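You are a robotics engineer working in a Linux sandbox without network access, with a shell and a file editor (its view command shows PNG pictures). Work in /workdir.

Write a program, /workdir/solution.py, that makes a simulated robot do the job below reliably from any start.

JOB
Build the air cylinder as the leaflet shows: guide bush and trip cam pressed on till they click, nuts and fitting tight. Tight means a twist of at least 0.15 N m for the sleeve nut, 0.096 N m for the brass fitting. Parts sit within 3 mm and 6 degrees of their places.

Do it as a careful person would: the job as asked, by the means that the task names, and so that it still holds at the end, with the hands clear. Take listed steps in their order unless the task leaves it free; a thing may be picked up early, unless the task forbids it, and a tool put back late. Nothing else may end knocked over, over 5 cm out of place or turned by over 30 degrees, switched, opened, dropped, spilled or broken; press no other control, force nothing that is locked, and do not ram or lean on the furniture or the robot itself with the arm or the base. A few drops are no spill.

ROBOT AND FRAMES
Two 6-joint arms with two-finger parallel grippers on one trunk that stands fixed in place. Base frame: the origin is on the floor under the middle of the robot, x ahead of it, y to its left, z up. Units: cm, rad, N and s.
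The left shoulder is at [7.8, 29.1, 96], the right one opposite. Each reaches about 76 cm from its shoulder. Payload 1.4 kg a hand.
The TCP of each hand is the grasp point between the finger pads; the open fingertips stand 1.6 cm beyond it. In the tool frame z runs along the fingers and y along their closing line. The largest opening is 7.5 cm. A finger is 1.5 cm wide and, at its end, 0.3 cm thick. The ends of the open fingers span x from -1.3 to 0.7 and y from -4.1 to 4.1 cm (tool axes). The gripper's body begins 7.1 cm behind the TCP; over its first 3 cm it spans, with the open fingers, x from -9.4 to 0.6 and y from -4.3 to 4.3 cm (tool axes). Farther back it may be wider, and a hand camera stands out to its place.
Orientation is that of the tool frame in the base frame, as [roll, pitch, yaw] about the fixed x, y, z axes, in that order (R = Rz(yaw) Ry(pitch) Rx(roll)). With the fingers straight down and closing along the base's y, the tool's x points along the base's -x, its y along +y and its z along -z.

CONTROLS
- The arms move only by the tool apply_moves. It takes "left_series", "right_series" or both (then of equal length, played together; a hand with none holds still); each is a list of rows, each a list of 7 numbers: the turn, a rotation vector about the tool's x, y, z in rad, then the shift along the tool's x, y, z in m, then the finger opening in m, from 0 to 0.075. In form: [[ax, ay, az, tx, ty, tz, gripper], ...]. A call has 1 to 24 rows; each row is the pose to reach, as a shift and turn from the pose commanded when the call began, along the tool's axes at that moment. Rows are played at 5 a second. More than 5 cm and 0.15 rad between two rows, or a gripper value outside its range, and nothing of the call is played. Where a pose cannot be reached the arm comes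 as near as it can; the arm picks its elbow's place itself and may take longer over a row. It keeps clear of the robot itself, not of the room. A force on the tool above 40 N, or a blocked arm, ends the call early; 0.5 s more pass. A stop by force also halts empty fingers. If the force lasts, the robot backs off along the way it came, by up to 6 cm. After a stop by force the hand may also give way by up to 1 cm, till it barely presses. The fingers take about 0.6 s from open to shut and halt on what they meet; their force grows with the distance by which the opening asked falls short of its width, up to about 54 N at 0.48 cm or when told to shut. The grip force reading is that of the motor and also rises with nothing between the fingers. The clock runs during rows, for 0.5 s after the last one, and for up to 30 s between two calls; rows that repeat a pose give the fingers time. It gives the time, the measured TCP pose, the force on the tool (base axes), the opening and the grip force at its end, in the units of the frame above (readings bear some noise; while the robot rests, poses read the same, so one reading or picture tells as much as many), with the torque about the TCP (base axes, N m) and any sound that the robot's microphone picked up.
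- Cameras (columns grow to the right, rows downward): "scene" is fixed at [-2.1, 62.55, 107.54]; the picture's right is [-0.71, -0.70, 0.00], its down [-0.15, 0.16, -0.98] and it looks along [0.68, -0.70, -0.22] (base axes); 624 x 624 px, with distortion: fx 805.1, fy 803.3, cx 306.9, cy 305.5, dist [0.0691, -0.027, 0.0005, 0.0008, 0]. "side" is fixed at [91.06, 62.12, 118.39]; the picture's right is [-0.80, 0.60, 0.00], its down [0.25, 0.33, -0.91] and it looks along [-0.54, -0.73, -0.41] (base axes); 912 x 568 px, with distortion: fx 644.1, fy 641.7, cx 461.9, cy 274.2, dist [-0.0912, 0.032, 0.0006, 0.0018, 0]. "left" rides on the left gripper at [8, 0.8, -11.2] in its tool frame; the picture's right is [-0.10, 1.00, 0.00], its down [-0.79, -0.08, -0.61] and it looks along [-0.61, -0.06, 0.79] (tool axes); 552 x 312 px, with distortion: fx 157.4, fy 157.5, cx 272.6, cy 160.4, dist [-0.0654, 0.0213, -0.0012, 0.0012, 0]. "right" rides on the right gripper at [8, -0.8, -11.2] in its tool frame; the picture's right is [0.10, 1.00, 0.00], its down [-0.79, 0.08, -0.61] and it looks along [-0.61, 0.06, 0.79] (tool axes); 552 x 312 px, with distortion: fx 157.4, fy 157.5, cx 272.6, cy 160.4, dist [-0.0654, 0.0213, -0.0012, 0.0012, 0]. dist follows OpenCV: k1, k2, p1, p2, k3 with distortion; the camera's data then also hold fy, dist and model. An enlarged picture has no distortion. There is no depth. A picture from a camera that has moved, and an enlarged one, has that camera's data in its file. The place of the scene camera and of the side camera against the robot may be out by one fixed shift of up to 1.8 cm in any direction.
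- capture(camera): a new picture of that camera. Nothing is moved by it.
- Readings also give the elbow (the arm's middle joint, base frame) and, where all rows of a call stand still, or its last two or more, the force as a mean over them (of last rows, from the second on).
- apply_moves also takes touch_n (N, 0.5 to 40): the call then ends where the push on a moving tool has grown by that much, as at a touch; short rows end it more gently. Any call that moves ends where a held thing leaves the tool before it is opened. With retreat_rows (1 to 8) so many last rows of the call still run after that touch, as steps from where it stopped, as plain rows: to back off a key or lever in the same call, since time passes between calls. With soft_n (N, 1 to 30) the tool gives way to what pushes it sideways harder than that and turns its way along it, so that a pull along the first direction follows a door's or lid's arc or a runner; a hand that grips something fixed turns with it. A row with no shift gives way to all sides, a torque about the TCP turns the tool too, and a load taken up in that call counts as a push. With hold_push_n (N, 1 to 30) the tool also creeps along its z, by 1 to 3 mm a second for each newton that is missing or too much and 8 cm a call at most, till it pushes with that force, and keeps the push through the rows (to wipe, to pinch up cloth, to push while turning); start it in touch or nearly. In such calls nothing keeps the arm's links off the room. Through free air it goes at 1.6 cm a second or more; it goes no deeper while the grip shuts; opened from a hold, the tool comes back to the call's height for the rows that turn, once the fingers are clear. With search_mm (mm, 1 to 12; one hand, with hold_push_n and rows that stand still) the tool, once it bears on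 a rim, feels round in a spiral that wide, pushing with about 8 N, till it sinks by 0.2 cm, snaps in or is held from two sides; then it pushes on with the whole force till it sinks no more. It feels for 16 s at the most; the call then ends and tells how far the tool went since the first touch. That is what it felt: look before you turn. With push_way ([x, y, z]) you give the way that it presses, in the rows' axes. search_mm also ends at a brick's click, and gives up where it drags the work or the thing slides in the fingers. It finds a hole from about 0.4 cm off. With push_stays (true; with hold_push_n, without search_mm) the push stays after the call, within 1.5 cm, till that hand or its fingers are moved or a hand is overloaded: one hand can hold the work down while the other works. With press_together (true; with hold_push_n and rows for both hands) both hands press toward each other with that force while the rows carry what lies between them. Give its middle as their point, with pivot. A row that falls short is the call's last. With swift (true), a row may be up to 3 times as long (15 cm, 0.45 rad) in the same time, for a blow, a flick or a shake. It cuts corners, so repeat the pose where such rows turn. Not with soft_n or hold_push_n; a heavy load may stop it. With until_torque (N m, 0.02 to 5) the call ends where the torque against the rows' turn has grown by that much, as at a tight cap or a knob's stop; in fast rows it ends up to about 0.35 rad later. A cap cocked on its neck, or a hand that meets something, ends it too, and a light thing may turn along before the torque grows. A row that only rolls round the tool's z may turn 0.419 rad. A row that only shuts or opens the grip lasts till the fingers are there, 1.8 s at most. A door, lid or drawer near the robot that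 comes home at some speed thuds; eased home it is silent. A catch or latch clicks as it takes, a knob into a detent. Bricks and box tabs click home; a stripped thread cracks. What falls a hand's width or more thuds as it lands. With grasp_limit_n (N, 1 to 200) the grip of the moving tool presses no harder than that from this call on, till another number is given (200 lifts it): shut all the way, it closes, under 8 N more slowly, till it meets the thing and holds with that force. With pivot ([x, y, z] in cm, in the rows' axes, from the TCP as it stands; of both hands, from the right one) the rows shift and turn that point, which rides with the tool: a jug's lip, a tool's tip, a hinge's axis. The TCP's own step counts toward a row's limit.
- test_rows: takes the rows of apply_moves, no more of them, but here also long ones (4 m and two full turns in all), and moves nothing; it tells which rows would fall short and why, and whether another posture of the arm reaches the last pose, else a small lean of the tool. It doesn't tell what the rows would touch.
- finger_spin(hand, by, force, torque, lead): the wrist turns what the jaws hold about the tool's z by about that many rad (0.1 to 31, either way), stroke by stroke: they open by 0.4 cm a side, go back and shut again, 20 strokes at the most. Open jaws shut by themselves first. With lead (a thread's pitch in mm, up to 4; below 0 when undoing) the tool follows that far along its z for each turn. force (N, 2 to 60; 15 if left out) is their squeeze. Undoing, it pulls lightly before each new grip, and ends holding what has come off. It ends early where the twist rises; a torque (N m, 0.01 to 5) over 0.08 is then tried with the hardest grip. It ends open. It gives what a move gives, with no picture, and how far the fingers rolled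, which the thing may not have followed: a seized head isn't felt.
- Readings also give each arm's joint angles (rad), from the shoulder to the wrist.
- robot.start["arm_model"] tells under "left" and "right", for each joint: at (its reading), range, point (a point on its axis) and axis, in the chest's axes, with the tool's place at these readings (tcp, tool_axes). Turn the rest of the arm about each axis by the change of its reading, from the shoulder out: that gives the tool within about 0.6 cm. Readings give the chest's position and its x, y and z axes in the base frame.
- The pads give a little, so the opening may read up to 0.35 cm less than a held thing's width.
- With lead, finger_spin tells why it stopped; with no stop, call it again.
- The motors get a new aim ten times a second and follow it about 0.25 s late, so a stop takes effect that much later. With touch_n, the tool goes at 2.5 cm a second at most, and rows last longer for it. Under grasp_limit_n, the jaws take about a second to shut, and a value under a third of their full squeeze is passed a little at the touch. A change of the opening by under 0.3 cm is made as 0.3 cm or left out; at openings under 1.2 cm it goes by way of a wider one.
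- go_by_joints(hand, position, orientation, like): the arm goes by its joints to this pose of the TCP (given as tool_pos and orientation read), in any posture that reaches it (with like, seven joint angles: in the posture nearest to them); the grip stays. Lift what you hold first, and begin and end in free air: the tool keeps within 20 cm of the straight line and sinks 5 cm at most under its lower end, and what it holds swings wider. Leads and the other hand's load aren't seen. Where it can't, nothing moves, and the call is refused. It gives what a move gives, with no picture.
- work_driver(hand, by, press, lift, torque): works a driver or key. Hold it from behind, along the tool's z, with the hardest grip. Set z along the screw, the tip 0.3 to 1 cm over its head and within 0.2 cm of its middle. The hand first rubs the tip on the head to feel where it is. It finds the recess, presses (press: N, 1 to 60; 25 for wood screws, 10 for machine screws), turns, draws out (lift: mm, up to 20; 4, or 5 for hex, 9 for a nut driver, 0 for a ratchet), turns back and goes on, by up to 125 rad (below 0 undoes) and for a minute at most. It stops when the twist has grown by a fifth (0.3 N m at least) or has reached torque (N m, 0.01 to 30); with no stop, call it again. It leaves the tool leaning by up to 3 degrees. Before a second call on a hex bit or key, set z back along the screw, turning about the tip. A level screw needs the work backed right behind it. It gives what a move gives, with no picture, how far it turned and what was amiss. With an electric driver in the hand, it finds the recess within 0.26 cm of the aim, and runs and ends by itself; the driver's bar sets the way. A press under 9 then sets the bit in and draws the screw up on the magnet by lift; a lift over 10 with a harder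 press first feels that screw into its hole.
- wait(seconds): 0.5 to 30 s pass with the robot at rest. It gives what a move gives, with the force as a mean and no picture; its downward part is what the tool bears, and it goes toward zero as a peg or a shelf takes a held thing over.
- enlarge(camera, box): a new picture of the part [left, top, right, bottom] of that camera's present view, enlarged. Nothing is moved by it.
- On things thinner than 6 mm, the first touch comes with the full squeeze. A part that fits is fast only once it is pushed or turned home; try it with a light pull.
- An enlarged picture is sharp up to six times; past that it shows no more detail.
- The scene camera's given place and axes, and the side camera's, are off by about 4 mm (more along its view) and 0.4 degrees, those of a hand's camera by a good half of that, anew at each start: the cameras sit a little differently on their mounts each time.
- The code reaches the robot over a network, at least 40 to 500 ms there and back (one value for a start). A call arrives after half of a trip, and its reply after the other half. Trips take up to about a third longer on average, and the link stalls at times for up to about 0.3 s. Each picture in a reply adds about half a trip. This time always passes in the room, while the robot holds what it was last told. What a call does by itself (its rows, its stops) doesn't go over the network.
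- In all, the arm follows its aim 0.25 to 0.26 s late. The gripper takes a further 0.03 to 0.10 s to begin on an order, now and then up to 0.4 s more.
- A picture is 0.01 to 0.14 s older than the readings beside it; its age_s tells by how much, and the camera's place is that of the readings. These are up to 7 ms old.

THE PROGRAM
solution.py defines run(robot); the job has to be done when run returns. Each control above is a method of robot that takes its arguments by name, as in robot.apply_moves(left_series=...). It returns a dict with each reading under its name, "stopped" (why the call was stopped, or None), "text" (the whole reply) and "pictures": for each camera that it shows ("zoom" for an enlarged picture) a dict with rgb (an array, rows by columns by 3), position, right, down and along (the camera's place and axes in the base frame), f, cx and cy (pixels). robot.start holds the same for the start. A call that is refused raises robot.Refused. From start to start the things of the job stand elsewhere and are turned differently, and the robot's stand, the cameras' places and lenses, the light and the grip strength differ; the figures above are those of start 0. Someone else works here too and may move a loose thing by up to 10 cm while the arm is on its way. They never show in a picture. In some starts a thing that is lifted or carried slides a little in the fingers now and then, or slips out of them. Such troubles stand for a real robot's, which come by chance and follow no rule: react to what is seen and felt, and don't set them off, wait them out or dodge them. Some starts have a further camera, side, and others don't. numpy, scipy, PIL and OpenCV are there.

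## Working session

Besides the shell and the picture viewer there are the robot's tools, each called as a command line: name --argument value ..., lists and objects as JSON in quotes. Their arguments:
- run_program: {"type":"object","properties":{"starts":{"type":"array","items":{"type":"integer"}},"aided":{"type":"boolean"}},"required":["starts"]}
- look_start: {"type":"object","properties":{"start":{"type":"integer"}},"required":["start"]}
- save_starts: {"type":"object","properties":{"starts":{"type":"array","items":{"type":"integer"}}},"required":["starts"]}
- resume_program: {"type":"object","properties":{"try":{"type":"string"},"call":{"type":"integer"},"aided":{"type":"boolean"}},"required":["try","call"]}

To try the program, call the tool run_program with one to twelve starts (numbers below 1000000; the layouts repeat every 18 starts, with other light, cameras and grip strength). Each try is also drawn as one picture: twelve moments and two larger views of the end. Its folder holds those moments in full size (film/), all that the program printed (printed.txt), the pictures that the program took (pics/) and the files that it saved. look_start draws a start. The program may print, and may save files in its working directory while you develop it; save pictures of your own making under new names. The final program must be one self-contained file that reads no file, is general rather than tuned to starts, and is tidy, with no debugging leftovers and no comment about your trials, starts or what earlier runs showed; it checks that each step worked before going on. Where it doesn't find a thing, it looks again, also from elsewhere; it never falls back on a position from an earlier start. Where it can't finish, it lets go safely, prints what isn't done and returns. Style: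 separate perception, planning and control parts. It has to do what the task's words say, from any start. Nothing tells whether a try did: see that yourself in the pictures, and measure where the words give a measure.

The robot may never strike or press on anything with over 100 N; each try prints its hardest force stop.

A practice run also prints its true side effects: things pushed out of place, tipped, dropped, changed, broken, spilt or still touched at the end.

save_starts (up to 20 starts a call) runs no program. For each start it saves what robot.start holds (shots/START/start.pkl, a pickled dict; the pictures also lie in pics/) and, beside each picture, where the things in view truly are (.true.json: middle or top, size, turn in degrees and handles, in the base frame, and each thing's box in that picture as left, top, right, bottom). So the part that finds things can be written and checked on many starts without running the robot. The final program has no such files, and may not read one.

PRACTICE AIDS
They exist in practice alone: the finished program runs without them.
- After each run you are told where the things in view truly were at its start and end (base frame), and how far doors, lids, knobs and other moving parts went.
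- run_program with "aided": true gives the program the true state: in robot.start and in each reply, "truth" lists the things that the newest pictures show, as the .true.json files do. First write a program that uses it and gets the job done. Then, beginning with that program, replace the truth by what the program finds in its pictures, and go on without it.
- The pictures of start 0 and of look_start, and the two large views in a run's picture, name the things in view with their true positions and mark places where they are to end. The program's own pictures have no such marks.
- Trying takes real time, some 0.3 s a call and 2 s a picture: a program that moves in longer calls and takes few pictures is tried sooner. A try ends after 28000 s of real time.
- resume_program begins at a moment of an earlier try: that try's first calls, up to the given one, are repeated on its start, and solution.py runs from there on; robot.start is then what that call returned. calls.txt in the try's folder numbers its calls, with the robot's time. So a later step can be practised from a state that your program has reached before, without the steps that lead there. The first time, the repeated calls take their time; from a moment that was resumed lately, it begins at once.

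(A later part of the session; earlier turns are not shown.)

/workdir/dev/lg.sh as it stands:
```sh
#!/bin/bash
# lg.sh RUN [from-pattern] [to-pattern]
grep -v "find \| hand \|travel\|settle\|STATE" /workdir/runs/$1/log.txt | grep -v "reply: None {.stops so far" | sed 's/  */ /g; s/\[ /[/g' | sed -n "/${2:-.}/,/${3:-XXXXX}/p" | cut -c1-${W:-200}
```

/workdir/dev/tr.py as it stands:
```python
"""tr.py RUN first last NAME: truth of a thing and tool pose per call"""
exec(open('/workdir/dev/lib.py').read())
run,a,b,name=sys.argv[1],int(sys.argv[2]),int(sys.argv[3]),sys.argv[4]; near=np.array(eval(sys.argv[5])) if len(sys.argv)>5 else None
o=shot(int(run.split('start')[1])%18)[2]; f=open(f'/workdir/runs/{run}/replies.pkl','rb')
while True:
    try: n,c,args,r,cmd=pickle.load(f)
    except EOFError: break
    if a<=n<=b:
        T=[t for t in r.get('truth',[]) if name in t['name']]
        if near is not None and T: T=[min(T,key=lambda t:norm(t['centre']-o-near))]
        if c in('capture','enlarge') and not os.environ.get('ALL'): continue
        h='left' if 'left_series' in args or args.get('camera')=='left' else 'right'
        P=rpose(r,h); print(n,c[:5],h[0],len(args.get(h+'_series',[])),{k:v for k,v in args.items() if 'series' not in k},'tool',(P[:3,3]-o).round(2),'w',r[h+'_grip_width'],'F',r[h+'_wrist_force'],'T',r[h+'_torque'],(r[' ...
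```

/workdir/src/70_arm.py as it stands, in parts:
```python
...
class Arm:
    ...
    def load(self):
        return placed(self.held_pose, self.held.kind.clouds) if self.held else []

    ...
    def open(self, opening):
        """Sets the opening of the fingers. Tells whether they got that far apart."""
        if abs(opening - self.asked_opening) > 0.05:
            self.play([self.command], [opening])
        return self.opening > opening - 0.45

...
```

```bash
cd /workdir; export OMP_NUM_THREADS=1 OPENBLAS_NUM_THREADS=1; python3 dev/tr.py 024_start51 333 351 "cap" | cut -c1-230; python3 dev/tr.py 024_start51 383 413 "barrel" | cut -c1-230; cat src/70_arm.py
```

```text
333 apply l 6 {'touch_n': 15} tool [-10.23  18.79   1.88] w 7.16 F [-0.6, 0.3, 1.7] T [0.04, 0.03, 0.02]   [([-9.9, 18.7, 1.6], -30.0, 0)]
334 apply l 1 {'grasp_limit_n': 200} tool [-10.24  18.78   1.89] w 5.76 F [-0.2, 0.8, 0.9] T [0.07, 0.0, -0.01]   [([-9.9, 18.7, 1.6], -30.0, 0)]
335 apply l 3 {} tool [-10.36  18.8    4.26] w 5.76 F [-0.3, -1.4, -1.8] T [-0.03, -0.04, -0.02]   [([-10.0, 18.8, 3.9], -30.0, 1)]
336 apply l 16 {} tool [ 0.9   0.28 21.47] w 5.76 F [1.9, 3.6, 14.9] T [-0.27, 0.33, -0.07]   [([1.8, 0.6, 21.4], 0.0, 13)]
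342 apply l 7 {} tool [ 1.03 -0.4  19.98] w 5.76 F [6.9, 5.3, 13.8] T [-0.24, 0.32, 0.02]   [([2.5, 0.2, 20.3], 4.0, 30)]
343 apply l 5 {} tool [-1.06 -0.88 18.55] w 5.76 F [6.5, 0.7, 9.5] T [0.11, -0.09, -0.04]   [([0.5, -0.5, 18.7], 1.0, 42)]
344 apply l 4 {} tool [-0.99 -0.81 18.54] w 5.76 F [8.3, 0.5, 7.3] T [0.06, -0.09, -0.07]   [([0.6, -0.4, 18.6], 0.0, 43)]
345 apply l 4 {} tool [-1.04 -0.7  18.62] w 5.76 F [7.2, -0.4, 7.3] T [0.04, -0.11, -0.08]   [([0.5, -0.3, 18.7], 0.0, 43)]
346 apply l 4 {} tool [-1.07 -0.63 18.67] w 5.76 F [6.0, -1.3, 6.6] T [0.03, -0.1, 0.0]   [([0.5, -0.3, 18.7], -1.0, 43)]
347 apply l 4 {} tool [-0.98 -0.57 18.6 ] w 5.76 F [5.6, -1.6, 7.2] T [0.05, -0.05, -0.02]   [([0.5, -0.2, 18.7], -1.0, 43)]
348 apply l 4 {} tool [-0.62 -0.56 18.02] w 5.76 F [6.8, 0.6, 10.6] T [0.06, 0.03, -0.06]   [([1.0, -0.2, 18.2], -1.0, 42)]
349 apply l 10 {} tool [-0.53 -0.42 17.94] w 5.76 F [6.5, 1.5, 10.0] T [0.03, 0.02, -0.04]   [([1.1, -0.0, 18.1], 0.0, 42)]
350 apply l 9 {'touch_n': 15} tool [ 1.19 -0.46 17.01] w 5.76 F [0.2, 0.8, -0.2] T [0.06, 0.0, -0.03] stopped in row 8 (left hand): the force   [([2.5, -0.0, 17.0], 0.0, 41)]
351 apply l 6 {} tool [ 1.91 -0.75 16.32] w 5.76 F [2.3, 1.0, 6.5] T [0.01, 0.47, -0.06]   [([3.2, -0.2, 16.4], 0.0, 40)]
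384 apply l 4 {} tool [ 3.23 -0.77 17.72] w 5.76 F [1.4, -1.9, -1.6] T [0.0, -0.04, -0.03]   [([-2.9, -0.1, 15.6], -83.0, 96)]
390 apply l 3 {} tool [ 3.44 -1.01 17.59] w 5.76 F [-0.2, 1.0, 0.4] T [0.0, 0.02, -0.01]   [([-3.0, -0.1, 15.6], -82.0, 99)]
391 apply l 8 {} tool [-0.19 -0.45 16.4 ] w 5.76 F [-2.3, 1.0, 3.3] T [0.06, -0.03, 0.06]  thud [([-12.5, -0.0, 2.3], -90.0, 91)]
392 apply l 5 {} tool [-0.88 -0.41 17.06] w 5.76 F [5.2, 0.7, -1.5] T [0.0, -0.09, -0.14]   [([-12.4, -0.0, 2.3], -90.0, 91)]
393 apply l 5 {} tool [-2.07 -0.25 16.7 ] w 5.76 F [-0.5, 0.8, -0.8] T [0.0, 0.01, 0.03]   [([-12.4, -0.0, 2.3], -90.0, 91)]
394 apply l 5 {} tool [-2.18 -0.13 17.19] w 5.76 F [-0.4, 0.3, -1.2] T [0.04, 0.01, 0.01]   [([-12.4, -0.0, 2.3], -90.0, 92)]
395 apply l 5 {} tool [-2.25 -0.36 17.76] w 5.76 F [-0.4, 0.5, -0.7] T [0.03, 0.02, 0.01]   [([-12.4, -0.0, 2.3], -89.0, 92)]
396 apply l 4 {} tool [-1.69 -0.37 16.8 ] w 5.76 F [-0.6, -0.3, -0.7] T [0.0, 0.05, 0.02]   [([-12.4, -0.0, 2.3], -89.0, 92)]
397 apply l 9 {'touch_n': 15} tool [-1.09 -0.66 16.63] w 5.76 F [-3.8, 0.0, 1.1] T [0.12, -0.04, 0.1] stopped in row 5 (left hand): the force   [([-12.4, -0.0, 2.3], -89.0, 92)]
398 apply l 15 {} tool [-2.15 -0.26 18.2 ] w 5.76 F [-0.2, 1.3, -1.3] T [-0.02, 0.01, 0.0]   [([-12.4, -0.0, 2.3], -89.0, 92)]
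399 apply l 10 {} tool [-2.22 -0.01 18.1 ] w 5.76 F [0.0, -0.1, 0.1] T [0.01, 0.02, 0.05]   [([-12.4, -0.0, 2.3], -89.0, 92)]
400 apply l 10 {} tool [-2.33 -0.12 17.94] w 5.76 F [-1.3, 0.3, -0.3] T [-0.01, 0.02, 0.04]   [([-12.4, -0.0, 2.3], -89.0, 92)]
401 apply l 10 {} tool [-2.56 -0.23 17.96] w 5.76 F [-1.0, 0.5, -0.6] T [-0.04, 0.02, 0.0]   [([-12.4, -0.0, 2.3], -89.0, 92)]
402 apply l 10 {} tool [-2.43 -0.48 18.05] w 5.76 F [-0.6, 0.7, -0.9] T [0.01, 0.03, 0.0]   [([-12.4, -0.0, 2.3], -89.0, 92)]
403 apply l 10 {} tool [-2.18 -0.42 18.22] w 5.76 F [-0.7, 0.3, -0.7] T [0.02, 0.03, 0.01]   [([-12.4, -0.0, 2.3], -89.0, 92)]
404 apply l 6 {'touch_n': 15} tool [-1.17 -0.75 16.62] w 5.76 F [-4.6, 0.9, 5.6] T [-0.06, -0.01, -0.05] stopped in row 6 (left hand): the force   [([-12.4, -0.0, 2.3], -89.0, 92)]
410 apply l 5 {} tool [-2.97  0.16 19.99] w 5.76 F [-1.3, 0.6, 0.3] T [0.03, 0.04, -0.05]   [([-12.4, -0.0, 2.3], -89.0, 92)]
411 apply l 21 {} tool [ 2.07  5.2  30.13] w 5.76 F [0.5, -0.5, -2.7] T [-0.03, 0.02, 0.04]   [([-12.4, -0.0, 2.3], -89.0, 92)]
412 apply l 21 {} tool [ 5.62 10.96 13.28] w 0.0 F [-1.8, 0.6, -0.3] T [-0.02, -0.02, 0.0] stopped in row 14 (left hand): the held  thud [([-12.4, -0.0, 2.3], -89.0, 92)]
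413 wait r 0 {'seconds': 1.5} tool [-14.28 -35.82  56.34] w 4.64 F [-0.4, 0.8, -0.4] T [-0.01, -0.03, 0.0]   [([-12.4, -0.0, 2.3], -89.0, 92)]


# =============================================================================================
# Control: the arms
# =============================================================================================

class Setback(Exception):
    """A step did not go as planned."""


class Arm:
    """Moves one arm, and knows from its readings where it is.

    read_pose is the tool's pose in the base frame as last read, and angles are those of its links. held
    is the Part in its fingers, held_pose that part's pose in the tool frame, and good_grip tells whether
    it may be put in like that. stop tells why the last move ended early, and shunned lists the poses of
    the tool in which something has failed.
    """

    ROWS_PER_CALL, BACKLASH, STIFFNESS = 22, 0.0018, np.array([255, 255, 185, 14, 14, 14])

    def __init__(self, rig, side, kit_origin):
        start = rig.robot.start
        self.rig, self.side = rig, side
        self.chain = Chain(start["arm_model"][side], np.array(start["chest position"], float))
        self.kinematics, self.angles = Kinematics(self.chain, kit_origin), np.zeros(6)
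        self.take_readings()
        self.command, self.asked_opening, self.trim = self.read_pose, self.opening, np.zeros(6)
        self.mount = self.given_mount = inverse(self.read_pose) @ camera_pose(start["pictures"][side])
        self.body = ArmBody(self.kinematics, np.copysign(0.8, self.chain.base[1]))
        self.held, self.held_pose, self.good_grip = None, np.eye(4), True
        self.stop, self.shunned = "", []

    def reading(self, name):
        return self.rig.readings[f"{self.side}_{name}"]

    def follow(self, pose):
        """Notes that the motors have gone to a pose of the tool. The first link trails its motor by some backlash."""
        angles = self.chain.angles(pose)
        angles[0] += np.clip(self.angles[0] - angles[0], -self.BACKLASH, self.BACKLASH)
        self.read_pose, self.angles = pose, angles

    def take_readings(self):
        self.follow(frame(self.reading("tool_pos"), Rotation.from_euler("xyz", self.reading("orientation")).as_matrix()))

    @property
    def pose(self):
        return self.kinematics.pose(self.angles)

    @property
    def opening(self):
        return self.reading("grip_width")

    @property
    def load(self):
        return placed(self.held_pose, self.held.kind.clouds) if self.held else []

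    def bodies(self):
        return self.body.hand_bodies(self.pose, self.opening) + self.body.limb_bodies(self.angles)

    def play(self, commands, openings=None, **options):
        """Plays commanded poses of the base frame. Tells whether all were played."""
        openings = [self.asked_opening] * len(commands) if openings is None else openings
        for first in range(0, len(commands), self.ROWS_PER_CALL):
            batch, start = list(zip(commands, openings))[first:first + self.ROWS_PER_CALL], self.command
            steps = [(inverse(start) @ command, opening) for command, opening in batch]
            rows = [[*rotation_vector(step[:3, :3]), *step[:3, 3] / 100, min(opening, FULL_OPENING) / 100]
                    for step, opening in steps]
            reply = self.rig.call("apply_moves", **{f"{self.side}_series": np.array(rows).tolist()}, **options)
            for self.command, self.asked_opening in batch:
                self.follow(self.command)
            self.take_readings()
            self.stop = reply["stopped"] or next((key for key in reply if "out of reach" in key), "")
            if "row's line" in self.stop:
                self.command = min(line_of_poses(start, self.command, 0.02, 0.1),
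                                   key=lambda pose: norm(pose[:3, 3] - self.reading("tool_pos")))
            elif self.stop:
                self.command, self.trim = self.read_pose, np.zeros(6)
            self.check_load()
            if self.stop:
                return False
        return True

    def check_load(self):
        part = self.held
        if part and "left the tool" in self.stop:
            self.rig.call("wait", seconds=1.5)
        if part and self.opening < 0.2:
            self.held, part.losses = None, part.losses + 1
            raise Setback(f"the {part.kind.name} slipped out of the fingers")

    def command_for(self, pose):
        angles = self.kinematics.angles(pose)
        if self.chain.leeway(angles) < -0.05:
            raise Setback(f"the {self.side} arm cannot reach there")
        return self.chain.pose(angles + self.trim)

    def sweep(self, corners):
        """Goes through the corners of a way in joint space, easing in and out of each leg."""
        commands = []
        for a, b in zip(corners, corners[1:]):
            poses = [self.chain.pose(angles) for angles in np.linspace(a, b, 9)]
            steps = np.array([difference(p, q) for p, q in zip(poses, poses[1:])])
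            rows = 8 * max(np.linalg.norm(steps[:, :3], axis=1).max() / 4.0,
                           np.linalg.norm(steps[:, 3:], axis=1).max() / 0.135, np.abs(b - a).max() / 8 / 0.2)
            speeds = np.minimum(1, 0.45 * np.minimum(np.arange(1, rows + 3), np.arange(1, rows + 3)[::-1]))
            shares = np.cumsum(speeds) / speeds.sum() if rows > 0.4 else [1.0]
            commands += [self.chain.pose(a + (b - a) * share) for share in shares]
        return self.play(commands)

    def travel(self, goal_angles, obstacles):
        """Takes the arm through free air to a posture."""
        load, width = self.load, self.opening
        corners = PathFinder(lambda angles: obstacles.clearance(self.body.clouds(angles, width, load), 5.0, -1.0),
                             self.chain.low + 0.06, self.chain.high - 0.06, self.angles, goal_angles).path()
        if corners is None:
            raise Setback(f"no free way for the {self.side} arm")
        self.trim = np.zeros(6)
        if not self.sweep([self.chain.angles(self.command), *corners[1:]]):
            raise Setback(f"the {self.side} arm was stopped on its way")
        lag = difference(self.read_pose, self.command)
        note("travel", self.side, len(corners), "q", self.angles, "lag", lag)
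        if norm(lag[:3]) > 0.3 or norm(lag[3:]) > 0.015:
            self.command = self.read_pose

    def commands_through(self, goals, step, turn_step):
        """Commands that take the tool in straight lines through poses of the kit frame."""
        corners = [self.command, *map(self.command_for, goals)]
        return [pose for a, b in zip(corners, corners[1:]) for pose in line_of_poses(a, b, step, turn_step)]

    def glide(self, *goals, step=1.0, turn_step=0.1, **options):
        return self.play(self.commands_through(goals, step, turn_step), **options)

    def settle(self, goal, tolerance, point=(0, 0, 0)):
        """Trims the command till a point of the tool frame is within tolerance (along x, y and z) of
        where it is with the tool at the goal. Each try comes from above, so that the joints' friction
        acts as it will on the way down."""
        for gain in (0.9, 0.65, 0.5, 0.4, 0.4):
            miss = transform(goal, point) - transform(self.pose, point)
            note("settle", self.side, miss)
            if norm(miss / tolerance) < 1:
                break
            self.trim += self.kinematics.angles(shifted(goal, gain * miss)) - self.kinematics.angles(goal)
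            if not self.glide(*(shifted(goal, Z_AXIS * rise) for rise in (0.5, 0.5, 0.25, 0))):
                break

    def bear_down(self, point, forces):
        """Pushes straight down at a point that the hand touches, with one force after the other, until
        a click is heard. Each soft joint is sent as far beyond its angle as its load will bend it back."""
        rest, clicks = self.chain.angles(self.command), self.rig.clicks
        points, axes, _ = self.kinematics.links(self.angles)
        bends, borne = -np.cross(axes, point - points)[:, 2] / 100 / self.STIFFNESS, 0
        for force in forces:
            ramp = [*np.arange(borne, force, 2.0), force, force, force]
            played, borne = self.play([self.chain.pose(rest + bends * push) for push in ramp]), force
            note("bear", force, "F", self.reading("wrist_force"), "T", self.reading("torque"), "at", self.pose[:3, 3], self.rig.clicks, trace_truth(BUSH, frame(point), self), trace_truth(CAM, frame(point), self))
            if not played or self.rig.clicks > clicks:
                break
        self.play(line_of_poses(self.command, self.chain.pose(rest), 0.7, 0.04))

    def open(self, opening):
        """Sets the opening of the fingers. Tells whether they got that far apart."""
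        if abs(opening - self.asked_opening) > 0.05:
            self.play([self.command], [opening])
        return self.opening > opening - 0.45

    def shut(self, squeeze, width, way=(), opening=0.0, **options):
        """Grips, after going a way of commands at an opening. Tells whether the fingers met about a width."""
        self.play([*way, (way or [self.command])[-1]], [opening] * len(way) + [0], grasp_limit_n=squeeze, **options)
        if self.opening > width + 0.15:
            self.play([self.command] * 3, [0] * 3)
        note("grip", "width %.2f of %.2f" % (self.opening, width), "force", self.reading("gripper_force"))
        return -0.5 < self.opening - width < 0.7


class Rig:
    """The robot with its two arms, its latest readings and the number of clicks it has heard."""

    def __init__(self, robot, kit_origin):
        self.robot, self.readings, self.clicks = robot, dict(robot.start), 0
        self.arms = [Arm(self, side, kit_origin) for side in ("left", "right")]

    def call(self, control, **arguments):
        try:
            reply = getattr(self.robot, control)(**arguments)
        except self.robot.Refused as refusal:
            raise Setback(f"{control} was refused: {refusal}") from refusal
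        self.readings.update(reply)
        self.clicks += any(sound in str(reply.get("heard")) for sound in ("snap", "click"))
        trace_call(self, control, arguments, reply)
        return reply

    def other(self, arm):
        return self.arms[1 - self.arms.index(arm)]

    def holder(self):
        return next((arm for arm in self.arms if arm.held), None)
```

```bash
cd /workdir; export OMP_NUM_THREADS=1 OPENBLAS_NUM_THREADS=1; for n in barrel piston spring; do echo $n; python3 dev/tr.py 024_start51 319 351 "$n" | cut -c1-200; done; ls runs/024_start51/pics | sed -n '1,400p' | grep -E "^0?3(2[0-9]|3[0-9]|4[01])" | head -40
```

```text
barrel
320 apply l 1 {} tool [-0.08  0.33 13.24] w 3.35 F [-0.5, 0.2, -0.9] T [0.01, -0.02, 0.01]   [([0.1, -0.0, 7.5], -107.0, 1)]
321 apply l 13 {} tool [-0.06  0.53 24.04] w 3.35 F [-0.1, 0.1, -1.6] T [-0.02, -0.02, -0.02]   [([0.1, 0.1, 18.2], -107.0, 2)]
327 apply l 1 {} tool [ 0.02  0.48 24.28] w 7.16 F [-1.5, 0.8, -0.7] T [0.02, 0.0, -0.01]   [([-1.0, -0.8, 16.1], -89.0, 32)]
328 apply l 13 {} tool [-10.16  18.78   4.47] w 7.16 F [0.6, -0.3, 0.4] T [-0.01, 0.02, 0.0]   [([-0.9, -0.8, 16.1], -90.0, 32)]
333 apply l 6 {'touch_n': 15} tool [-10.23  18.79   1.88] w 7.16 F [-0.6, 0.3, 1.7] T [0.04, 0.03, 0.02]   [([-0.9, -0.8, 16.1], -90.0, 32)]
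334 apply l 1 {'grasp_limit_n': 200} tool [-10.24  18.78   1.89] w 5.76 F [-0.2, 0.8, 0.9] T [0.07, 0.0, -0.01]   [([-0.9, -0.8, 16.1], -90.0, 32)]
335 apply l 3 {} tool [-10.36  18.8    4.26] w 5.76 F [-0.3, -1.4, -1.8] T [-0.03, -0.04, -0.02]   [([-0.9, -0.8, 16.1], -90.0, 32)]
336 apply l 16 {} tool [ 0.9   0.28 21.47] w 5.76 F [1.9, 3.6, 14.9] T [-0.27, 0.33, -0.07]   [([-0.7, -1.0, 16.1], -93.0, 33)]
342 apply l 7 {} tool [ 1.03 -0.4  19.98] w 5.76 F [6.9, 5.3, 13.8] T [-0.24, 0.32, 0.02]   [([-0.7, -1.2, 16.2], -94.0, 35)]
343 apply l 5 {} tool [-1.06 -0.88 18.55] w 5.76 F [6.5, 0.7, 9.5] T [0.11, -0.09, -0.04]   [([-2.6, -0.0, 16.3], -115.0, 48)]
344 apply l 4 {} tool [-0.99 -0.81 18.54] w 5.76 F [8.3, 0.5, 7.3] T [0.06, -0.09, -0.07]   [([-2.6, -0.0, 16.3], -115.0, 47)]
345 apply l 4 {} tool [-1.04 -0.7  18.62] w 5.76 F [7.2, -0.4, 7.3] T [0.04, -0.11, -0.08]   [([-2.5, -0.0, 16.3], -115.0, 47)]
346 apply l 4 {} tool [-1.07 -0.63 18.67] w 5.76 F [6.0, -1.3, 6.6] T [0.03, -0.1, 0.0]   [([-2.5, -0.0, 16.3], -115.0, 47)]
347 apply l 4 {} tool [-0.98 -0.57 18.6 ] w 5.76 F [5.6, -1.6, 7.2] T [0.05, -0.05, -0.02]   [([-2.5, -0.0, 16.3], -115.0, 47)]
348 apply l 4 {} tool [-0.62 -0.56 18.02] w 5.76 F [6.8, 0.6, 10.6] T [0.06, 0.03, -0.06]   [([-2.6, -0.0, 16.3], -114.0, 49)]
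349 apply l 10 {} tool [-0.53 -0.42 17.94] w 5.76 F [6.5, 1.5, 10.0] T [0.03, 0.02, -0.04]   [([-2.5, -0.0, 16.2], -114.0, 48)]
350 apply l 9 {'touch_n': 15} tool [ 1.19 -0.46 17.01] w 5.76 F [0.2, 0.8, -0.2] T [0.06, 0.0, -0.03] stopped in row 8 (left hand): the force   [([-2.5, -0.0, 16.2], -113.0, 49)]
351 apply l 6 {} tool [ 1.91 -0.75 16.32] w 5.76 F [2.3, 1.0, 6.5] T [0.01, 0.47, -0.06]   [([-2.5, -0.0, 16.2], -113.0, 49)]
piston
320 apply l 1 {} tool [-0.08  0.33 13.24] w 3.35 F [-0.5, 0.2, -0.9] T [0.01, -0.02, 0.01]   [([0.1, -0.0, 10.4], 98.0, 0)]
321 apply l 13 {} tool [-0.06  0.53 24.04] w 3.35 F [-0.1, 0.1, -1.6] T [-0.02, -0.02, -0.02]   [([0.1, 0.1, 10.4], 98.0, 0)]
327 apply l 1 {} tool [ 0.02  0.48 24.28] w 7.16 F [-1.5, 0.8, -0.7] T [0.02, 0.0, -0.01]   [([0.1, -0.0, 10.4], 98.0, 0)]
328 apply l 13 {} tool [-10.16  18.78   4.47] w 7.16 F [0.6, -0.3, 0.4] T [-0.01, 0.02, 0.0]   [([0.1, -0.0, 10.4], 98.0, 0)]
333 apply l 6 {'touch_n': 15} tool [-10.23  18.79   1.88] w 7.16 F [-0.6, 0.3, 1.7] T [0.04, 0.03, 0.02]   [([0.1, -0.0, 10.4], 98.0, 0)]
334 apply l 1 {'grasp_limit_n': 200} tool [-10.24  18.78   1.89] w 5.76 F [-0.2, 0.8, 0.9] T [0.07, 0.0, -0.01]   [([0.1, -0.0, 10.4], 98.0, 0)]
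335 apply l 3 {} tool [-10.36  18.8    4.26] w 5.76 F [-0.3, -1.4, -1.8] T [-0.03, -0.04, -0.02]   [([0.1, -0.0, 10.4], 98.0, 0)]
336 apply l 16 {} tool [ 0.9   0.28 21.47] w 5.76 F [1.9, 3.6, 14.9] T [-0.27, 0.33, -0.07]   [([0.1, -0.0, 10.4], 98.0, 0)]
342 apply l 7 {} tool [ 1.03 -0.4  19.98] w 5.76 F [6.9, 5.3, 13.8] T [-0.24, 0.32, 0.02]   [([0.1, -0.0, 10.4], 98.0, 0)]
343 apply l 5 {} tool [-1.06 -0.88 18.55] w 5.76 F [6.5, 0.7, 9.5] T [0.11, -0.09, -0.04]   [([0.1, 0.3, 10.5], 94.0, 7)]
344 apply l 4 {} tool [-0.99 -0.81 18.54] w 5.76 F [8.3, 0.5, 7.3] T [0.06, -0.09, -0.07]   [([0.1, 0.3, 10.5], 94.0, 7)]
345 apply l 4 {} tool [-1.04 -0.7  18.62] w 5.76 F [7.2, -0.4, 7.3] T [0.04, -0.11, -0.08]   [([0.1, 0.3, 10.5], 95.0, 7)]
346 apply l 4 {} tool [-1.07 -0.63 18.67] w 5.76 F [6.0, -1.3, 6.6] T [0.03, -0.1, 0.0]   [([0.1, 0.3, 10.5], 95.0, 7)]
347 apply l 4 {} tool [-0.98 -0.57 18.6 ] w 5.76 F [5.6, -1.6, 7.2] T [0.05, -0.05, -0.02]   [([0.1, 0.4, 10.5], 95.0, 7)]
348 apply l 4 {} tool [-0.62 -0.56 18.02] w 5.76 F [6.8, 0.6, 10.6] T [0.06, 0.03, -0.06]   [([0.1, 0.4, 10.5], 95.0, 7)]
349 apply l 10 {} tool [-0.53 -0.42 17.94] w 5.76 F [6.5, 1.5, 10.0] T [0.03, 0.02, -0.04]   [([0.1, 0.4, 10.5], 96.0, 7)]
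350 apply l 9 {'touch_n': 15} tool [ 1.19 -0.46 17.01] w 5.76 F [0.2, 0.8, -0.2] T [0.06, 0.0, -0.03] stopped in row 8 (left hand): the force   [([0.1, 0.4, 10.5], 96.0, 7)]
351 apply l 6 {} tool [ 1.91 -0.75 16.32] w 5.76 F [2.3, 1.0, 6.5] T [0.01, 0.47, -0.06]   [([0.1, 0.4, 10.5], 96.0, 7)]
spring
320 apply l 1 {} tool [-0.08  0.33 13.24] w 3.35 F [-0.5, 0.2, -0.9] T [0.01, -0.02, 0.01]   [([0.1, -0.0, 8.6], -43.0, 0)]
321 apply l 13 {} tool [-0.06  0.53 24.04] w 3.35 F [-0.1, 0.1, -1.6] T [-0.02, -0.02, -0.02]   [([0.1, -0.0, 8.6], -43.0, 0)]
327 apply l 1 {} tool [ 0.02  0.48 24.28] w 7.16 F [-1.5, 0.8, -0.7] T [0.02, 0.0, -0.01]   [([0.0, -0.1, 8.6], -43.0, 2)]
328 apply l 13 {} tool [-10.16  18.78   4.47] w 7.16 F [0.6, -0.3, 0.4] T [-0.01, 0.02, 0.0]   [([0.1, -0.1, 8.6], -43.0, 2)]
333 apply l 6 {'touch_n': 15} tool [-10.23  18.79   1.88] w 7.16 F [-0.6, 0.3, 1.7] T [0.04, 0.03, 0.02]   [([0.1, -0.1, 8.6], -43.0, 2)]
334 apply l 1 {'grasp_limit_n': 200} tool [-10.24  18.78   1.89] w 5.76 F [-0.2, 0.8, 0.9] T [0.07, 0.0, -0.01]   [([0.1, -0.1, 8.6], -43.0, 2)]
335 apply l 3 {} tool [-10.36  18.8    4.26] w 5.76 F [-0.3, -1.4, -1.8] T [-0.03, -0.04, -0.02]   [([0.1, -0.1, 8.6], -43.0, 2)]
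336 apply l 16 {} tool [ 0.9   0.28 21.47] w 5.76 F [1.9, 3.6, 14.9] T [-0.27, 0.33, -0.07]   [([0.1, -0.1, 8.6], -43.0, 2)]
342 apply l 7 {} tool [ 1.03 -0.4  19.98] w 5.76 F [6.9, 5.3, 13.8] T [-0.24, 0.32, 0.02]   [([0.1, -0.0, 8.6], -43.0, 0)]
343 apply l 5 {} tool [-1.06 -0.88 18.55] w 5.76 F [6.5, 0.7, 9.5] T [0.11, -0.09, -0.04]   [([0.2, 0.4, 8.7], -51.0, 7)]
344 apply l 4 {} tool [-0.99 -0.81 18.54] w 5.76 F [8.3, 0.5, 7.3] T [0.06, -0.09, -0.07]   [([0.2, 0.4, 8.7], -50.0, 7)]
345 apply l 4 {} tool [-1.04 -0.7  18.62] w 5.76 F [7.2, -0.4, 7.3] T [0.04, -0.11, -0.08]   [([0.2, 0.4, 8.7], -50.0, 7)]
346 apply l 4 {} tool [-1.07 -0.63 18.67] w 5.76 F [6.0, -1.3, 6.6] T [0.03, -0.1, 0.0]   [([0.2, 0.4, 8.7], -50.0, 7)]
347 apply l 4 {} tool [-0.98 -0.57 18.6 ] w 5.76 F [5.6, -1.6, 7.2] T [0.05, -0.05, -0.02]   [([0.2, 0.4, 8.7], -50.0, 7)]
348 apply l 4 {} tool [-0.62 -0.56 18.02] w 5.76 F [6.8, 0.6, 10.6] T [0.06, 0.03, -0.06]   [([0.2, 0.4, 8.7], -50.0, 7)]
349 apply l 10 {} tool [-0.53 -0.42 17.94] w 5.76 F [6.5, 1.5, 10.0] T [0.03, 0.02, -0.04]   [([0.2, 0.4, 8.7], -49.0, 7)]
350 apply l 9 {'touch_n': 15} tool [ 1.19 -0.46 17.01] w 5.76 F [0.2, 0.8, -0.2] T [0.06, 0.0, -0.03] stopped in row 8 (left hand): the force   [([0.2, 0.4, 8.7], -49.0, 7)]
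351 apply l 6 {} tool [ 1.91 -0.75 16.32] w 5.76 F [2.3, 1.0, 6.5] T [0.01, 0.47, -0.06]   [([0.3, 0.4, 8.7], -49.0, 7)]
321_left.json
321_left.png
322_zoom.json
322_zoom.png
323_zoom.json
323_zoom.png
324_zoom.json
324_zoom.png
325_zoom.json
325_zoom.png
331_left.json
331_left.png
332_zoom.json
332_zoom.png
333_zoom.json
333_zoom.png
334_zoom.json
334_zoom.png
335_zoom.json
335_zoom.png
339_left.json
339_left.png
340_zoom.json
340_zoom.png
341_zoom.json
341_zoom.png
```

```bash
cd /workdir; W=210 dev/lg.sh 024_start39 "STEP 14 " "STEP 99 " | grep -v "peck\|check " | head -60; tail -n 20 runs/024_start39/printed.txt | cut -c1-200
```

```text
4750 1658 #954 STEP 14 screw on a sleeve nut
4750 1658 #954 misfit sleeve nut 98.26 
4755 1658 #954 PLAN sleeve nut 6.1 [r t17 l-110 r16 c1.7 at [-20.8 -25.1 0.5]] [r t19 l-110 r2 c0.1 at [-8.5 -16.5 1.1]]
4764 1670 #959 lying sleeve nut merit 1.01 [-0.116 -0.121 -0.017 0.004 0.007 -0.003] | at [-20.93 -25.18 0.51] tilt 99.8 | true [-20.9 -25.2 0.5] tilt 100
4768 1679 #962 SETBACK the fingers met something on their way down
4768 1679 #962 misfit sleeve nut 98.82 
4774 1679 #962 PLAN sleeve nut 10.3 [r t17 l-110 r2 c5.9 at [-20.9 -25.2 0.5]] [r t19 l-110 r2 c0.1 at [-8.5 -16.5 1.1]]
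4777 1687 #963 SETBACK the right arm was stopped on its way
4777 1687 #963 misfit sleeve nut 98.82 
4781 1687 #963 PLAN sleeve nut 11.9 [r t17 l-110 r2 c7.5 at [-20.9 -25.2 0.5]] [r t19 l-110 r2 c0.1 at [-8.5 -16.5 1.1]]
4789 1693 #968 lying sleeve nut merit 1.04 [-0.001 -0.015 0.001 -0.003 -0.006 0.002] | at [-20.94 -25.19 0.51] tilt 100.2 | true [-20.9 -25.2 0.5] tilt 100
4791 1697 #969 reply: stopped in row 6 (right hand): the force on the tool changed by as much as was asked; the commanded pose now lies on the row's line, as far along as the tool got {}
4792 1699 #970 SETBACK the fingers met something on their way down
4792 1699 #970 misfit sleeve nut 98.86 
4796 1699 #970 PLAN sleeve nut 13.6 [r t17 l-110 r2 c9.2 at [-20.9 -25.2 0.5]] [r t19 l-110 r2 c0.1 at [-8.5 -16.5 1.1]]
4804 1704 #975 lying sleeve nut merit 1.07 [0. -0.01 -0.004 -0.003 -0.004 0.005] | at [-20.94 -25.2 0.5 ] tilt 100.5 | true [-20.9 -25.2 0.5] tilt 100
4806 1708 #976 reply: stopped in row 6 (right hand): the force on the tool changed by as much as was asked; the commanded pose now lies on the row's line, as far along as the tool got {}
4807 1710 #977 SETBACK the fingers met something on their way down
4807 1710 #977 misfit sleeve nut 98.89 
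4811 1710 #977 PLAN sleeve nut 15.2 [r t17 l-110 r2 c10.8 at [-20.9 -25.2 0.5]] [r t19 l-110 r2 c0.1 at [-8.5 -16.5 1.1]]
4814 1716 #979 SETBACK the right arm was stopped on its way
4814 1716 #979 misfit sleeve nut 98.89 
4818 1716 #979 PLAN sleeve nut 16.8 [r t17 l-110 r2 c12.4 at [-20.9 -25.2 0.5]] [r t19 l-110 r2 c0.1 at [-8.5 -16.5 1.1]]
4821 1722 #981 SETBACK the right arm was stopped on its way
4821 1722 #981 misfit sleeve nut 98.89 
4825 1722 #981 PLAN sleeve nut 18.4 [r t17 l-110 r2 c14.0 at [-20.9 -25.2 0.5]] [r t19 l-110 r2 c0.1 at [-8.5 -16.5 1.1]]
4828 1728 #983 SETBACK the right arm was stopped on its way
4828 1728 #983 misfit sleeve nut 98.89 
4832 1728 #983 PLAN sleeve nut 20.0 [r t17 l-110 r2 c15.6 at [-20.9 -25.2 0.5]] [r t19 l-110 r2 c0.1 at [-8.5 -16.5 1.1]]
4836 1734 #985 SETBACK the right arm was stopped on its way
4836 1734 #985 misfit sleeve nut 98.89 
4840 1734 #985 PLAN sleeve nut 21.6 [r t17 l-110 r2 c17.2 at [-20.9 -25.2 0.5]] [r t19 l-110 r2 c0.1 at [-8.5 -16.5 1.1]]
              ~~~~~~~~~~~~~~~~~^^^^^^^^^^^^^^
  File "solution.py", line 2441, in take
    with self.visit(hold):
         ~~~~~~~~~~^^^^^^
    return next(self.gen)
  File "solution.py", line 2395, in visit
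    arm.glide(shifted(arm.pose, Z_AXIS * way_up[2]), step=0.9)
    ~~~~~~~~~^^^^^^^^^^^^^^^^^^^^^^^^^^^^^^^^^^^^^^^^^^^^^^^^^
  File "solution.py", line 1992, in glide
    return self.play(self.commands_through(goals, step, turn_step), **options)
           ~~~~~~~~~^^^^^^^^^^^^^^^^^^^^^^^^^^^^^^^^^^^^^^^^^^^^^^^^^^^^^^^^^^
  File "solution.py", line 1929, in play
    reply = self.rig.call("apply_moves", **{f"{self.side}_series": np.array(rows).tolist()}, **options)
  File "solution.py", line 2050, in call
    trace_call(self, control, arguments, reply)
    ~~~~~~~~~~^^^^^^^^^^^^^^^^^^^^^^^^^^^^^^^^^
  File "solution.py", line 3012, in trace_call
    raise RuntimeError("dev stop")
RuntimeError: dev stop
```

```bash
cd /workdir; export OMP_NUM_THREADS=1 OPENBLAS_NUM_THREADS=1; cat > /tmp/opens.py <<'E'
import pickle,glob,numpy as np
rows=[]
for d in sorted(glob.glob('/workdir/runs/02[34]_*')):
    f=open(d+'/replies.pkl','rb'); last={'left':7.5,'right':7.5}
    while True:
        try: n,c,args,r,cmd=pickle.load(f)
        except Exception: break
        if c!='apply_moves': continue
        h='left' if 'left_series' in args else 'right'
        s=args[h+'_series']; a=s[-1][6]*100
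        if len(s)==1 and a>last[h]+0.05: rows.append((d[-11:],n,last[h],a,r[h+'_grip_width'],r[h+'_gripper_force']))
        last[h]=a
A=np.array([r[2:] for r in rows]); short=A[:,1]-A[:,2]
print(len(A),np.percentile(short,[0,1,10,50,90,99,100]).round(2),np.percentile(A[:,3],[0,1,10,50,90,99,100]))
for r,s in zip(rows,short):
    if s>0.12 or abs(r[5])>4: print(r[0],r[1],np.round(r[2:],2))
E
python3 /tmp/opens.py | head -70
```

```text
879 [-0.73 -0.07 -0.04  0.02  0.04  0.06  0.57] [ 0.   0.   0.   0.1  0.1  0.2 53.2]
024_start45 746 [ 0.    3.1   3.83 53.2 ]
024_start51 320 [0.   3.8  3.35 0.  ]
024_start70 299 [0.   3.8  3.23 0.  ]
```

```bash
cd /workdir; export OMP_NUM_THREADS=1 OPENBLAS_NUM_THREADS=1; cat > /tmp/rep.py <<'E'
import pickle,sys,numpy as np
f=open(f'/workdir/runs/{sys.argv[1]}/replies.pkl','rb'); a,b=int(sys.argv[2]),int(sys.argv[3])
while True:
    try: n,c,args,r,cmd=pickle.load(f)
    except Exception: break
    if a<=n<=b and c=='apply_moves':
        h='left' if 'left_series' in args else 'right'
        print(n,h[0],len(args[h+'_series']),r[h+'_tool_pos'],r[h+'_orientation'],r[h+'_grip_width'],r[h+'_wrist_force'],np.round(r[h+'_joint angles'],2),(r['stopped'] or '')[:60],{k:str(v)[:260] for k,v in r.items() if 'reach' in k})
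E
python3 /tmp/rep.py 024_start39 954 982; cat src/55_paths.py src/38_room.py; ls runs/024_start39/pics | grep -E "^9(5[5-9]|6[0-9])" | grep png
```

```text
955 r 13 [17.94, -28.53, 91.9] [-2.873, -0.174, 2.67] 3.57 [1.1, 1.0, -0.1] [ 0.11 -0.13  0.    2.27  1.29  1.7   0.57]  {}
960 r 1 [17.78, -28.73, 91.88] [-2.871, -0.18, 2.658] 3.57 [0.4, 0.3, -0.1] [ 0.09 -0.13  0.    2.27  1.29  1.7   0.57]  {}
961 r 22 [17.69, -28.74, 86.97] [-2.871, -0.181, 2.664] 3.57 [0.1, -0.9, 1.4] [ 0.09 -0.04  0.    2.41  1.07  1.7   0.57]  {'right hand out of reach, approached as far as the arm can': "row 11 (row 11: the arm would meet the robot's body; short by 0.5 cm and 0.0 rad)"}
962 r 6 [17.67, -28.78, 91.69] [-2.871, -0.184, 2.662] 3.57 [0.3, 0.5, -1.3] [ 0.09 -0.13  0.    2.28  1.29  1.7   0.56]  {}
963 r 10 [17.99, -28.84, 79.34] [-2.883, -0.178, 2.663] 3.57 [-0.4, -0.6, 1.1] [0.08 0.21 0.   2.54 0.68 1.7  0.55]  {'right hand out of reach, approached as far as the arm can': "row 10 (row 10: the arm would meet the robot's body; short by 0.5 cm and 0.017 rad)"}
964 r 4 [17.91, -28.85, 78.72] [-2.866, -0.178, 2.663] 3.57 [0.0, -0.3, -0.1] [0.09 0.24 0.   2.54 0.66 1.71 0.57]  {}
969 r 6 [17.69, -28.83, 77.13] [-2.864, -0.187, 2.667] 3.57 [0.4, 0.6, -0.5] [0.09 0.32 0.   2.55 0.58 1.71 0.56] stopped in row 6 (right hand): the force on the tool changed {}
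970 r 2 [17.82, -28.84, 78.58] [-2.863, -0.189, 2.667] 3.57 [0.4, 0.5, -1.0] [0.09 0.26 0.   2.53 0.65 1.71 0.56]  {}
971 r 1 [17.84, -28.84, 78.58] [-2.866, -0.183, 2.667] 3.57 [-1.5, -0.6, 0.0] [0.09 0.25 0.   2.54 0.65 1.71 0.56]  {}
976 r 6 [17.67, -28.78, 77.11] [-2.863, -0.178, 2.674] 3.57 [1.4, -0.5, -0.7] [0.1  0.31 0.   2.56 0.57 1.71 0.56] stopped in row 6 (right hand): the force on the tool changed {}
977 r 2 [17.74, -28.77, 78.28] [-2.866, -0.174, 2.676] 3.57 [-0.8, -0.7, -1.1] [0.1  0.26 0.   2.55 0.63 1.71 0.56]  {'right hand out of reach, approached as far as the arm can': "row 2 (row 2: the arm would meet the robot's body; short by 0.3 cm and 0.0 rad)"}
978 r 1 [17.75, -28.77, 78.28] [-2.866, -0.174, 2.676] 3.57 [0.9, -0.6, -1.5] [0.1  0.26 0.   2.55 0.63 1.71 0.56]  {'right hand out of reach, approached as far as the arm can': "row 1 (row 1: the arm would meet the robot's body; short by 0.6 cm and 0.0 rad)"}
979 r 1 [17.76, -28.77, 78.28] [-2.866, -0.174, 2.676] 3.57 [0.0, 0.1, -0.6] [0.1  0.26 0.   2.55 0.63 1.71 0.56]  {'right hand out of reach, approached as far as the arm can': "row 1 (row 1: the arm would meet the robot's body; short by 0.5 cm and 0.0 rad)"}
980 r 1 [17.77, -28.77, 78.28] [-2.866, -0.174, 2.676] 3.57 [0.7, -0.8, -1.1] [0.1  0.26 0.   2.55 0.63 1.71 0.56]  {'right hand out of reach, approached as far as the arm can': "row 1 (row 1: the arm would meet the robot's body; short by 0.6 cm and 0.0 rad)"}
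981 r 1 [17.77, -28.77, 78.28] [-2.866, -0.174, 2.676] 3.57 [0.1, 0.1, -0.7] [0.1  0.26 0.   2.55 0.63 1.71 0.56]  {'right hand out of reach, approached as far as the arm can': "row 1 (row 1: the arm would meet the robot's body; short by 0.5 cm and 0.0 rad)"}
982 r 1 [17.77, -28.77, 78.28] [-2.866, -0.174, 2.676] 3.57 [-0.6, 0.1, 0.4] [0.1  0.26 0.   2.55 0.63 1.71 0.56]  {'right hand out of reach, approached as far as the arm can': "row 1 (row 1: the arm would meet the robot's body; short by 0.5 cm and 0.0 rad)"}


# =============================================================================================
# Planning: clearance and paths
# =============================================================================================

class Obstacles:
    """Bodies, given as (shape, pose), that a moving arm has to keep clear of."""

    def __init__(self, bodies):
        self.bodies, self.planes, boxes = bodies, [], []
        for shape, pose in bodies:
            for hull in shape.hulls:
                normals, corners = hull.normals @ pose[:3, :3].T, transform(pose, hull.corners)
                self.planes.append(np.c_[normals, hull.offsets - normals @ pose[:3, 3]].astype(np.float32))
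                boxes.append((corners.min(0), corners.max(0)))
        self.low, self.high = np.array(boxes).transpose(1, 0, 2)

    def clearance(self, clouds, enough=2.0, hopeless=0.0):
        """The least gap to clouds of balls, each given as (4 x n centres, radius), up to enough."""
        for centres, radius in clouds:
            gaps = np.maximum(self.low - centres[:3].max(1), centres[:3].min(1) - self.high).max(1) - radius
            for index in np.argsort(gaps):
                if gaps[index] >= enough or enough < hopeless:
                    break
                enough = min(enough, float((self.planes[index] @ centres).max(0).min()) - radius)
        return enough


class ArmBody:
    """The room that one arm takes up."""

    FINGER_CLOUDS = {side: [(cloud([p for p in finger.skin(0.3) if p[2] > -2.4]), 0.0),
                            (cloud([p for p in finger.skin(0.75) if p[2] < -2.2]), 0.2)]
                     for side, finger in FINGERS.items()}
    PALM_CLOUD = (cloud([p for p in PALM.skin(0.75) if p[2] > -10.9]), 0.2)
    MOTOR_CLOUD = (cloud([(-4.4, 0, z) for z in (-11, -13, -15, -17)]), 3.1)

    def __init__(self, kinematics, camera_offset):
        self.kinematics, self.camera_arm = kinematics, camera_arm_shape(camera_offset)
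        self.palm_clouds = [self.PALM_CLOUD, (cloud(self.camera_arm.skin(0.75)), 0.35), self.MOTOR_CLOUD]

    @classmethod
    def finger_clouds(cls, pose, opening):
        fingers = [placed(pose @ frame((0, side * opening / 2, 0)), clouds)
                   for side, clouds in cls.FINGER_CLOUDS.items()]
        return list(itertools.chain(*zip(*fingers)))

    def hand_clouds(self, pose, opening):
        return self.finger_clouds(pose, opening) + placed(pose, self.palm_clouds)

    @staticmethod
    def limbs(points, axes):
        """Start, end and radius of the upper arm, the forearm, the neck and the wrist's motor."""
        return [(points[1], points[2], 4.2), (points[2], points[3], 3.6), (points[3], points[4] - 4 * axes[4], 3.6),
                (points[4] - 3 * axes[4], points[4] - 6.2 * axes[4], 3.6)]

    def clouds(self, angles, opening, load=(), pose=None):
        """The moving part of the arm; load holds clouds in the tool frame."""
        points, axes, rough_pose = self.kinematics.links(angles)
        pose = rough_pose if pose is None else pose
        limbs = np.vstack([np.linspace(start, end, int(norm(end - start) / 3) + 2)
                           for start, end, _ in self.limbs(points, axes)[1:]])
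        return [*self.hand_clouds(pose, opening), *placed(pose, load), (cloud(limbs), 3.8)]

    def hand_bodies(self, pose, opening):
        return [*finger_bodies(pose, opening), (PALM, pose), (self.camera_arm, pose)]

    def limb_bodies(self, angles):
        shape = Shape()
        for limb in self.limbs(*self.kinematics.links(angles)[:2]):
            shape.add_limb(*limb)
        return [(shape, np.eye(4))]


class PathFinder:
    """Finds a way through joint space that keeps well clear, but for where it starts and ends."""

    LEVERS, MARGIN = np.array([55, 55, 45, 26, 19, 14]), 2.5

    def __init__(self, clearance, low, high, start, goal):
        self.clearance, self.low, self.high, self.ends = clearance, low, high, np.array([start, goal])
        self.end_gaps = np.array([clearance(start), clearance(goal)])
        self.random, self.caution = np.random.default_rng(0), 1.0

    def length(self, a, b):
        return np.linalg.norm((b - a) * self.LEVERS, axis=-1)

    def margin(self, angles):
        least = np.minimum(self.end_gaps - 0.05, 0.8 * self.caution * self.end_gaps)
        return min(self.caution * self.MARGIN, *(least + 0.08 * self.caution * self.length(self.ends, angles)))

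    def reach(self, a, b):
        """The share of the straight way from a to b that is free."""
        length, done, share = self.length(a, b) + 1e-6, 0.0, 0.0
        while True:
            angles = a + (b - a) * share
            gap, margin = self.clearance(angles), self.margin(angles)
            if gap < margin:
                return done
            if share == 1:
                return 1.0
            done, share = share, min(1.0, share + max(0.6, gap - 0.6 * margin) / length)

    def path(self):
        """Corners of the way, or None."""
        for self.caution in (1.0, 0.6, 0.35):
            corners = self._explore(*self.ends)
            if corners is not None:
                return self._shorten(corners)
        return None

    def _explore(self, start, goal):
        if self.reach(start, goal) == 1:
            return [start, goal]
        trees = [[[start]], [[goal]]]
        for attempt in range(200):
            spread = min(0.25 + 0.01 * attempt, 1.0)
            aim = start + (goal - start) * self.random.uniform() + self.random.normal(size=6) * spread
            aim, ends = np.clip(aim - [0, 0.25, 0, 0, 0, 0], self.low, self.high), [None, None]
            for index in (attempt % 2, 1 - attempt % 2):
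                branch = trees[index][int(np.argmin(self.length(np.array([b[-1] for b in trees[index]]), aim)))]
                share = self.reach(branch[-1], aim)
                aim = branch[-1] + (aim - branch[-1]) * share
                ends[index] = branch + [aim]
                if share > 0:
                    trees[index].append(ends[index])
            if share == 1:
                return ends[0] + ends[1][-2::-1]
        return None

    def _shorten(self, corners):
        for _ in range(3):
            points = [corners[0]] + [p for a, b in zip(corners, corners[1:]) for p in ((a + b) / 2, b)]
            corners, index = [points[-1]], len(points) - 1
            while index > 0:
                index = next(i for i in range(index) if i == index - 1 or self.reach(points[i], points[index]) == 1)
                corners.append(points[index])
        return corners[::-1]


def fit_furniture(shape, guesses, views, occluders, information):
    """The pose of a large body, fitted to whole pictures from several first guesses."""
    def find_marks(pose, tolerance):
        return [marks for view in views for marks in body_marks(view, shape, pose, occluders, tolerance, pixel_spacing=12)]

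    fits = sorted((align(guess, find_marks, (2.5, 1.5, 0.7), information) for guess in guesses), key=lambda fit: -fit.share)
    return max((align(fit.pose, find_marks, (1.5, 1.0, 0.6, 0.35, 0.2), information) for fit in fits[:4]),
               key=lambda fit: fit.share)


def find_room(views, kit_origin):
    """The tray, the leaflet and the robot's trunk as bodies."""
    views = [view for view in views if view.distortion.any()]
    on_table, fixture = stiffness((3, 3, 0.05), (0.002, 0.002, 0.1)), [(FIXTURE, np.eye(4))]
    trunk = fit_furniture(TRUNK, [frame((x, 0, z) - kit_origin) for x in (-2, 0, 2) for z in (-1.5, 1.5)], views, [],
                          stiffness(2, 0.001))
    tray = fit_furniture(TRAY, [frame((3, MAT_Y[1] + gap, 0)) for gap in (2.5, 4.5, 6.5)], views, [], on_table)
    leaflet = fit_furniture(LEAFLET, [frame((MAT_X[1] + gap, y, 0), rotation(Z_AXIS * turn)) for gap in (3.5, 6, 8.5)
                                      for y in (-6, -3, 0, 3, 6) for turn in (-0.12, 0, 0.12)], views, fixture, on_table)
    note("room", *[(f.pose[:3, 3], round(f.share, 2), int(f.expected)) for f in (trunk, tray, leaflet)])
    return [(TRUNK, trunk.pose), (TRAY, tray.pose), (LEAFLET, leaflet.pose)]
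957_left.png
958_zoom.png
959_zoom.png
960_zoom.png
961_zoom.png
964_right.png
965_zoom.png
966_zoom.png
967_zoom.png
968_zoom.png
```

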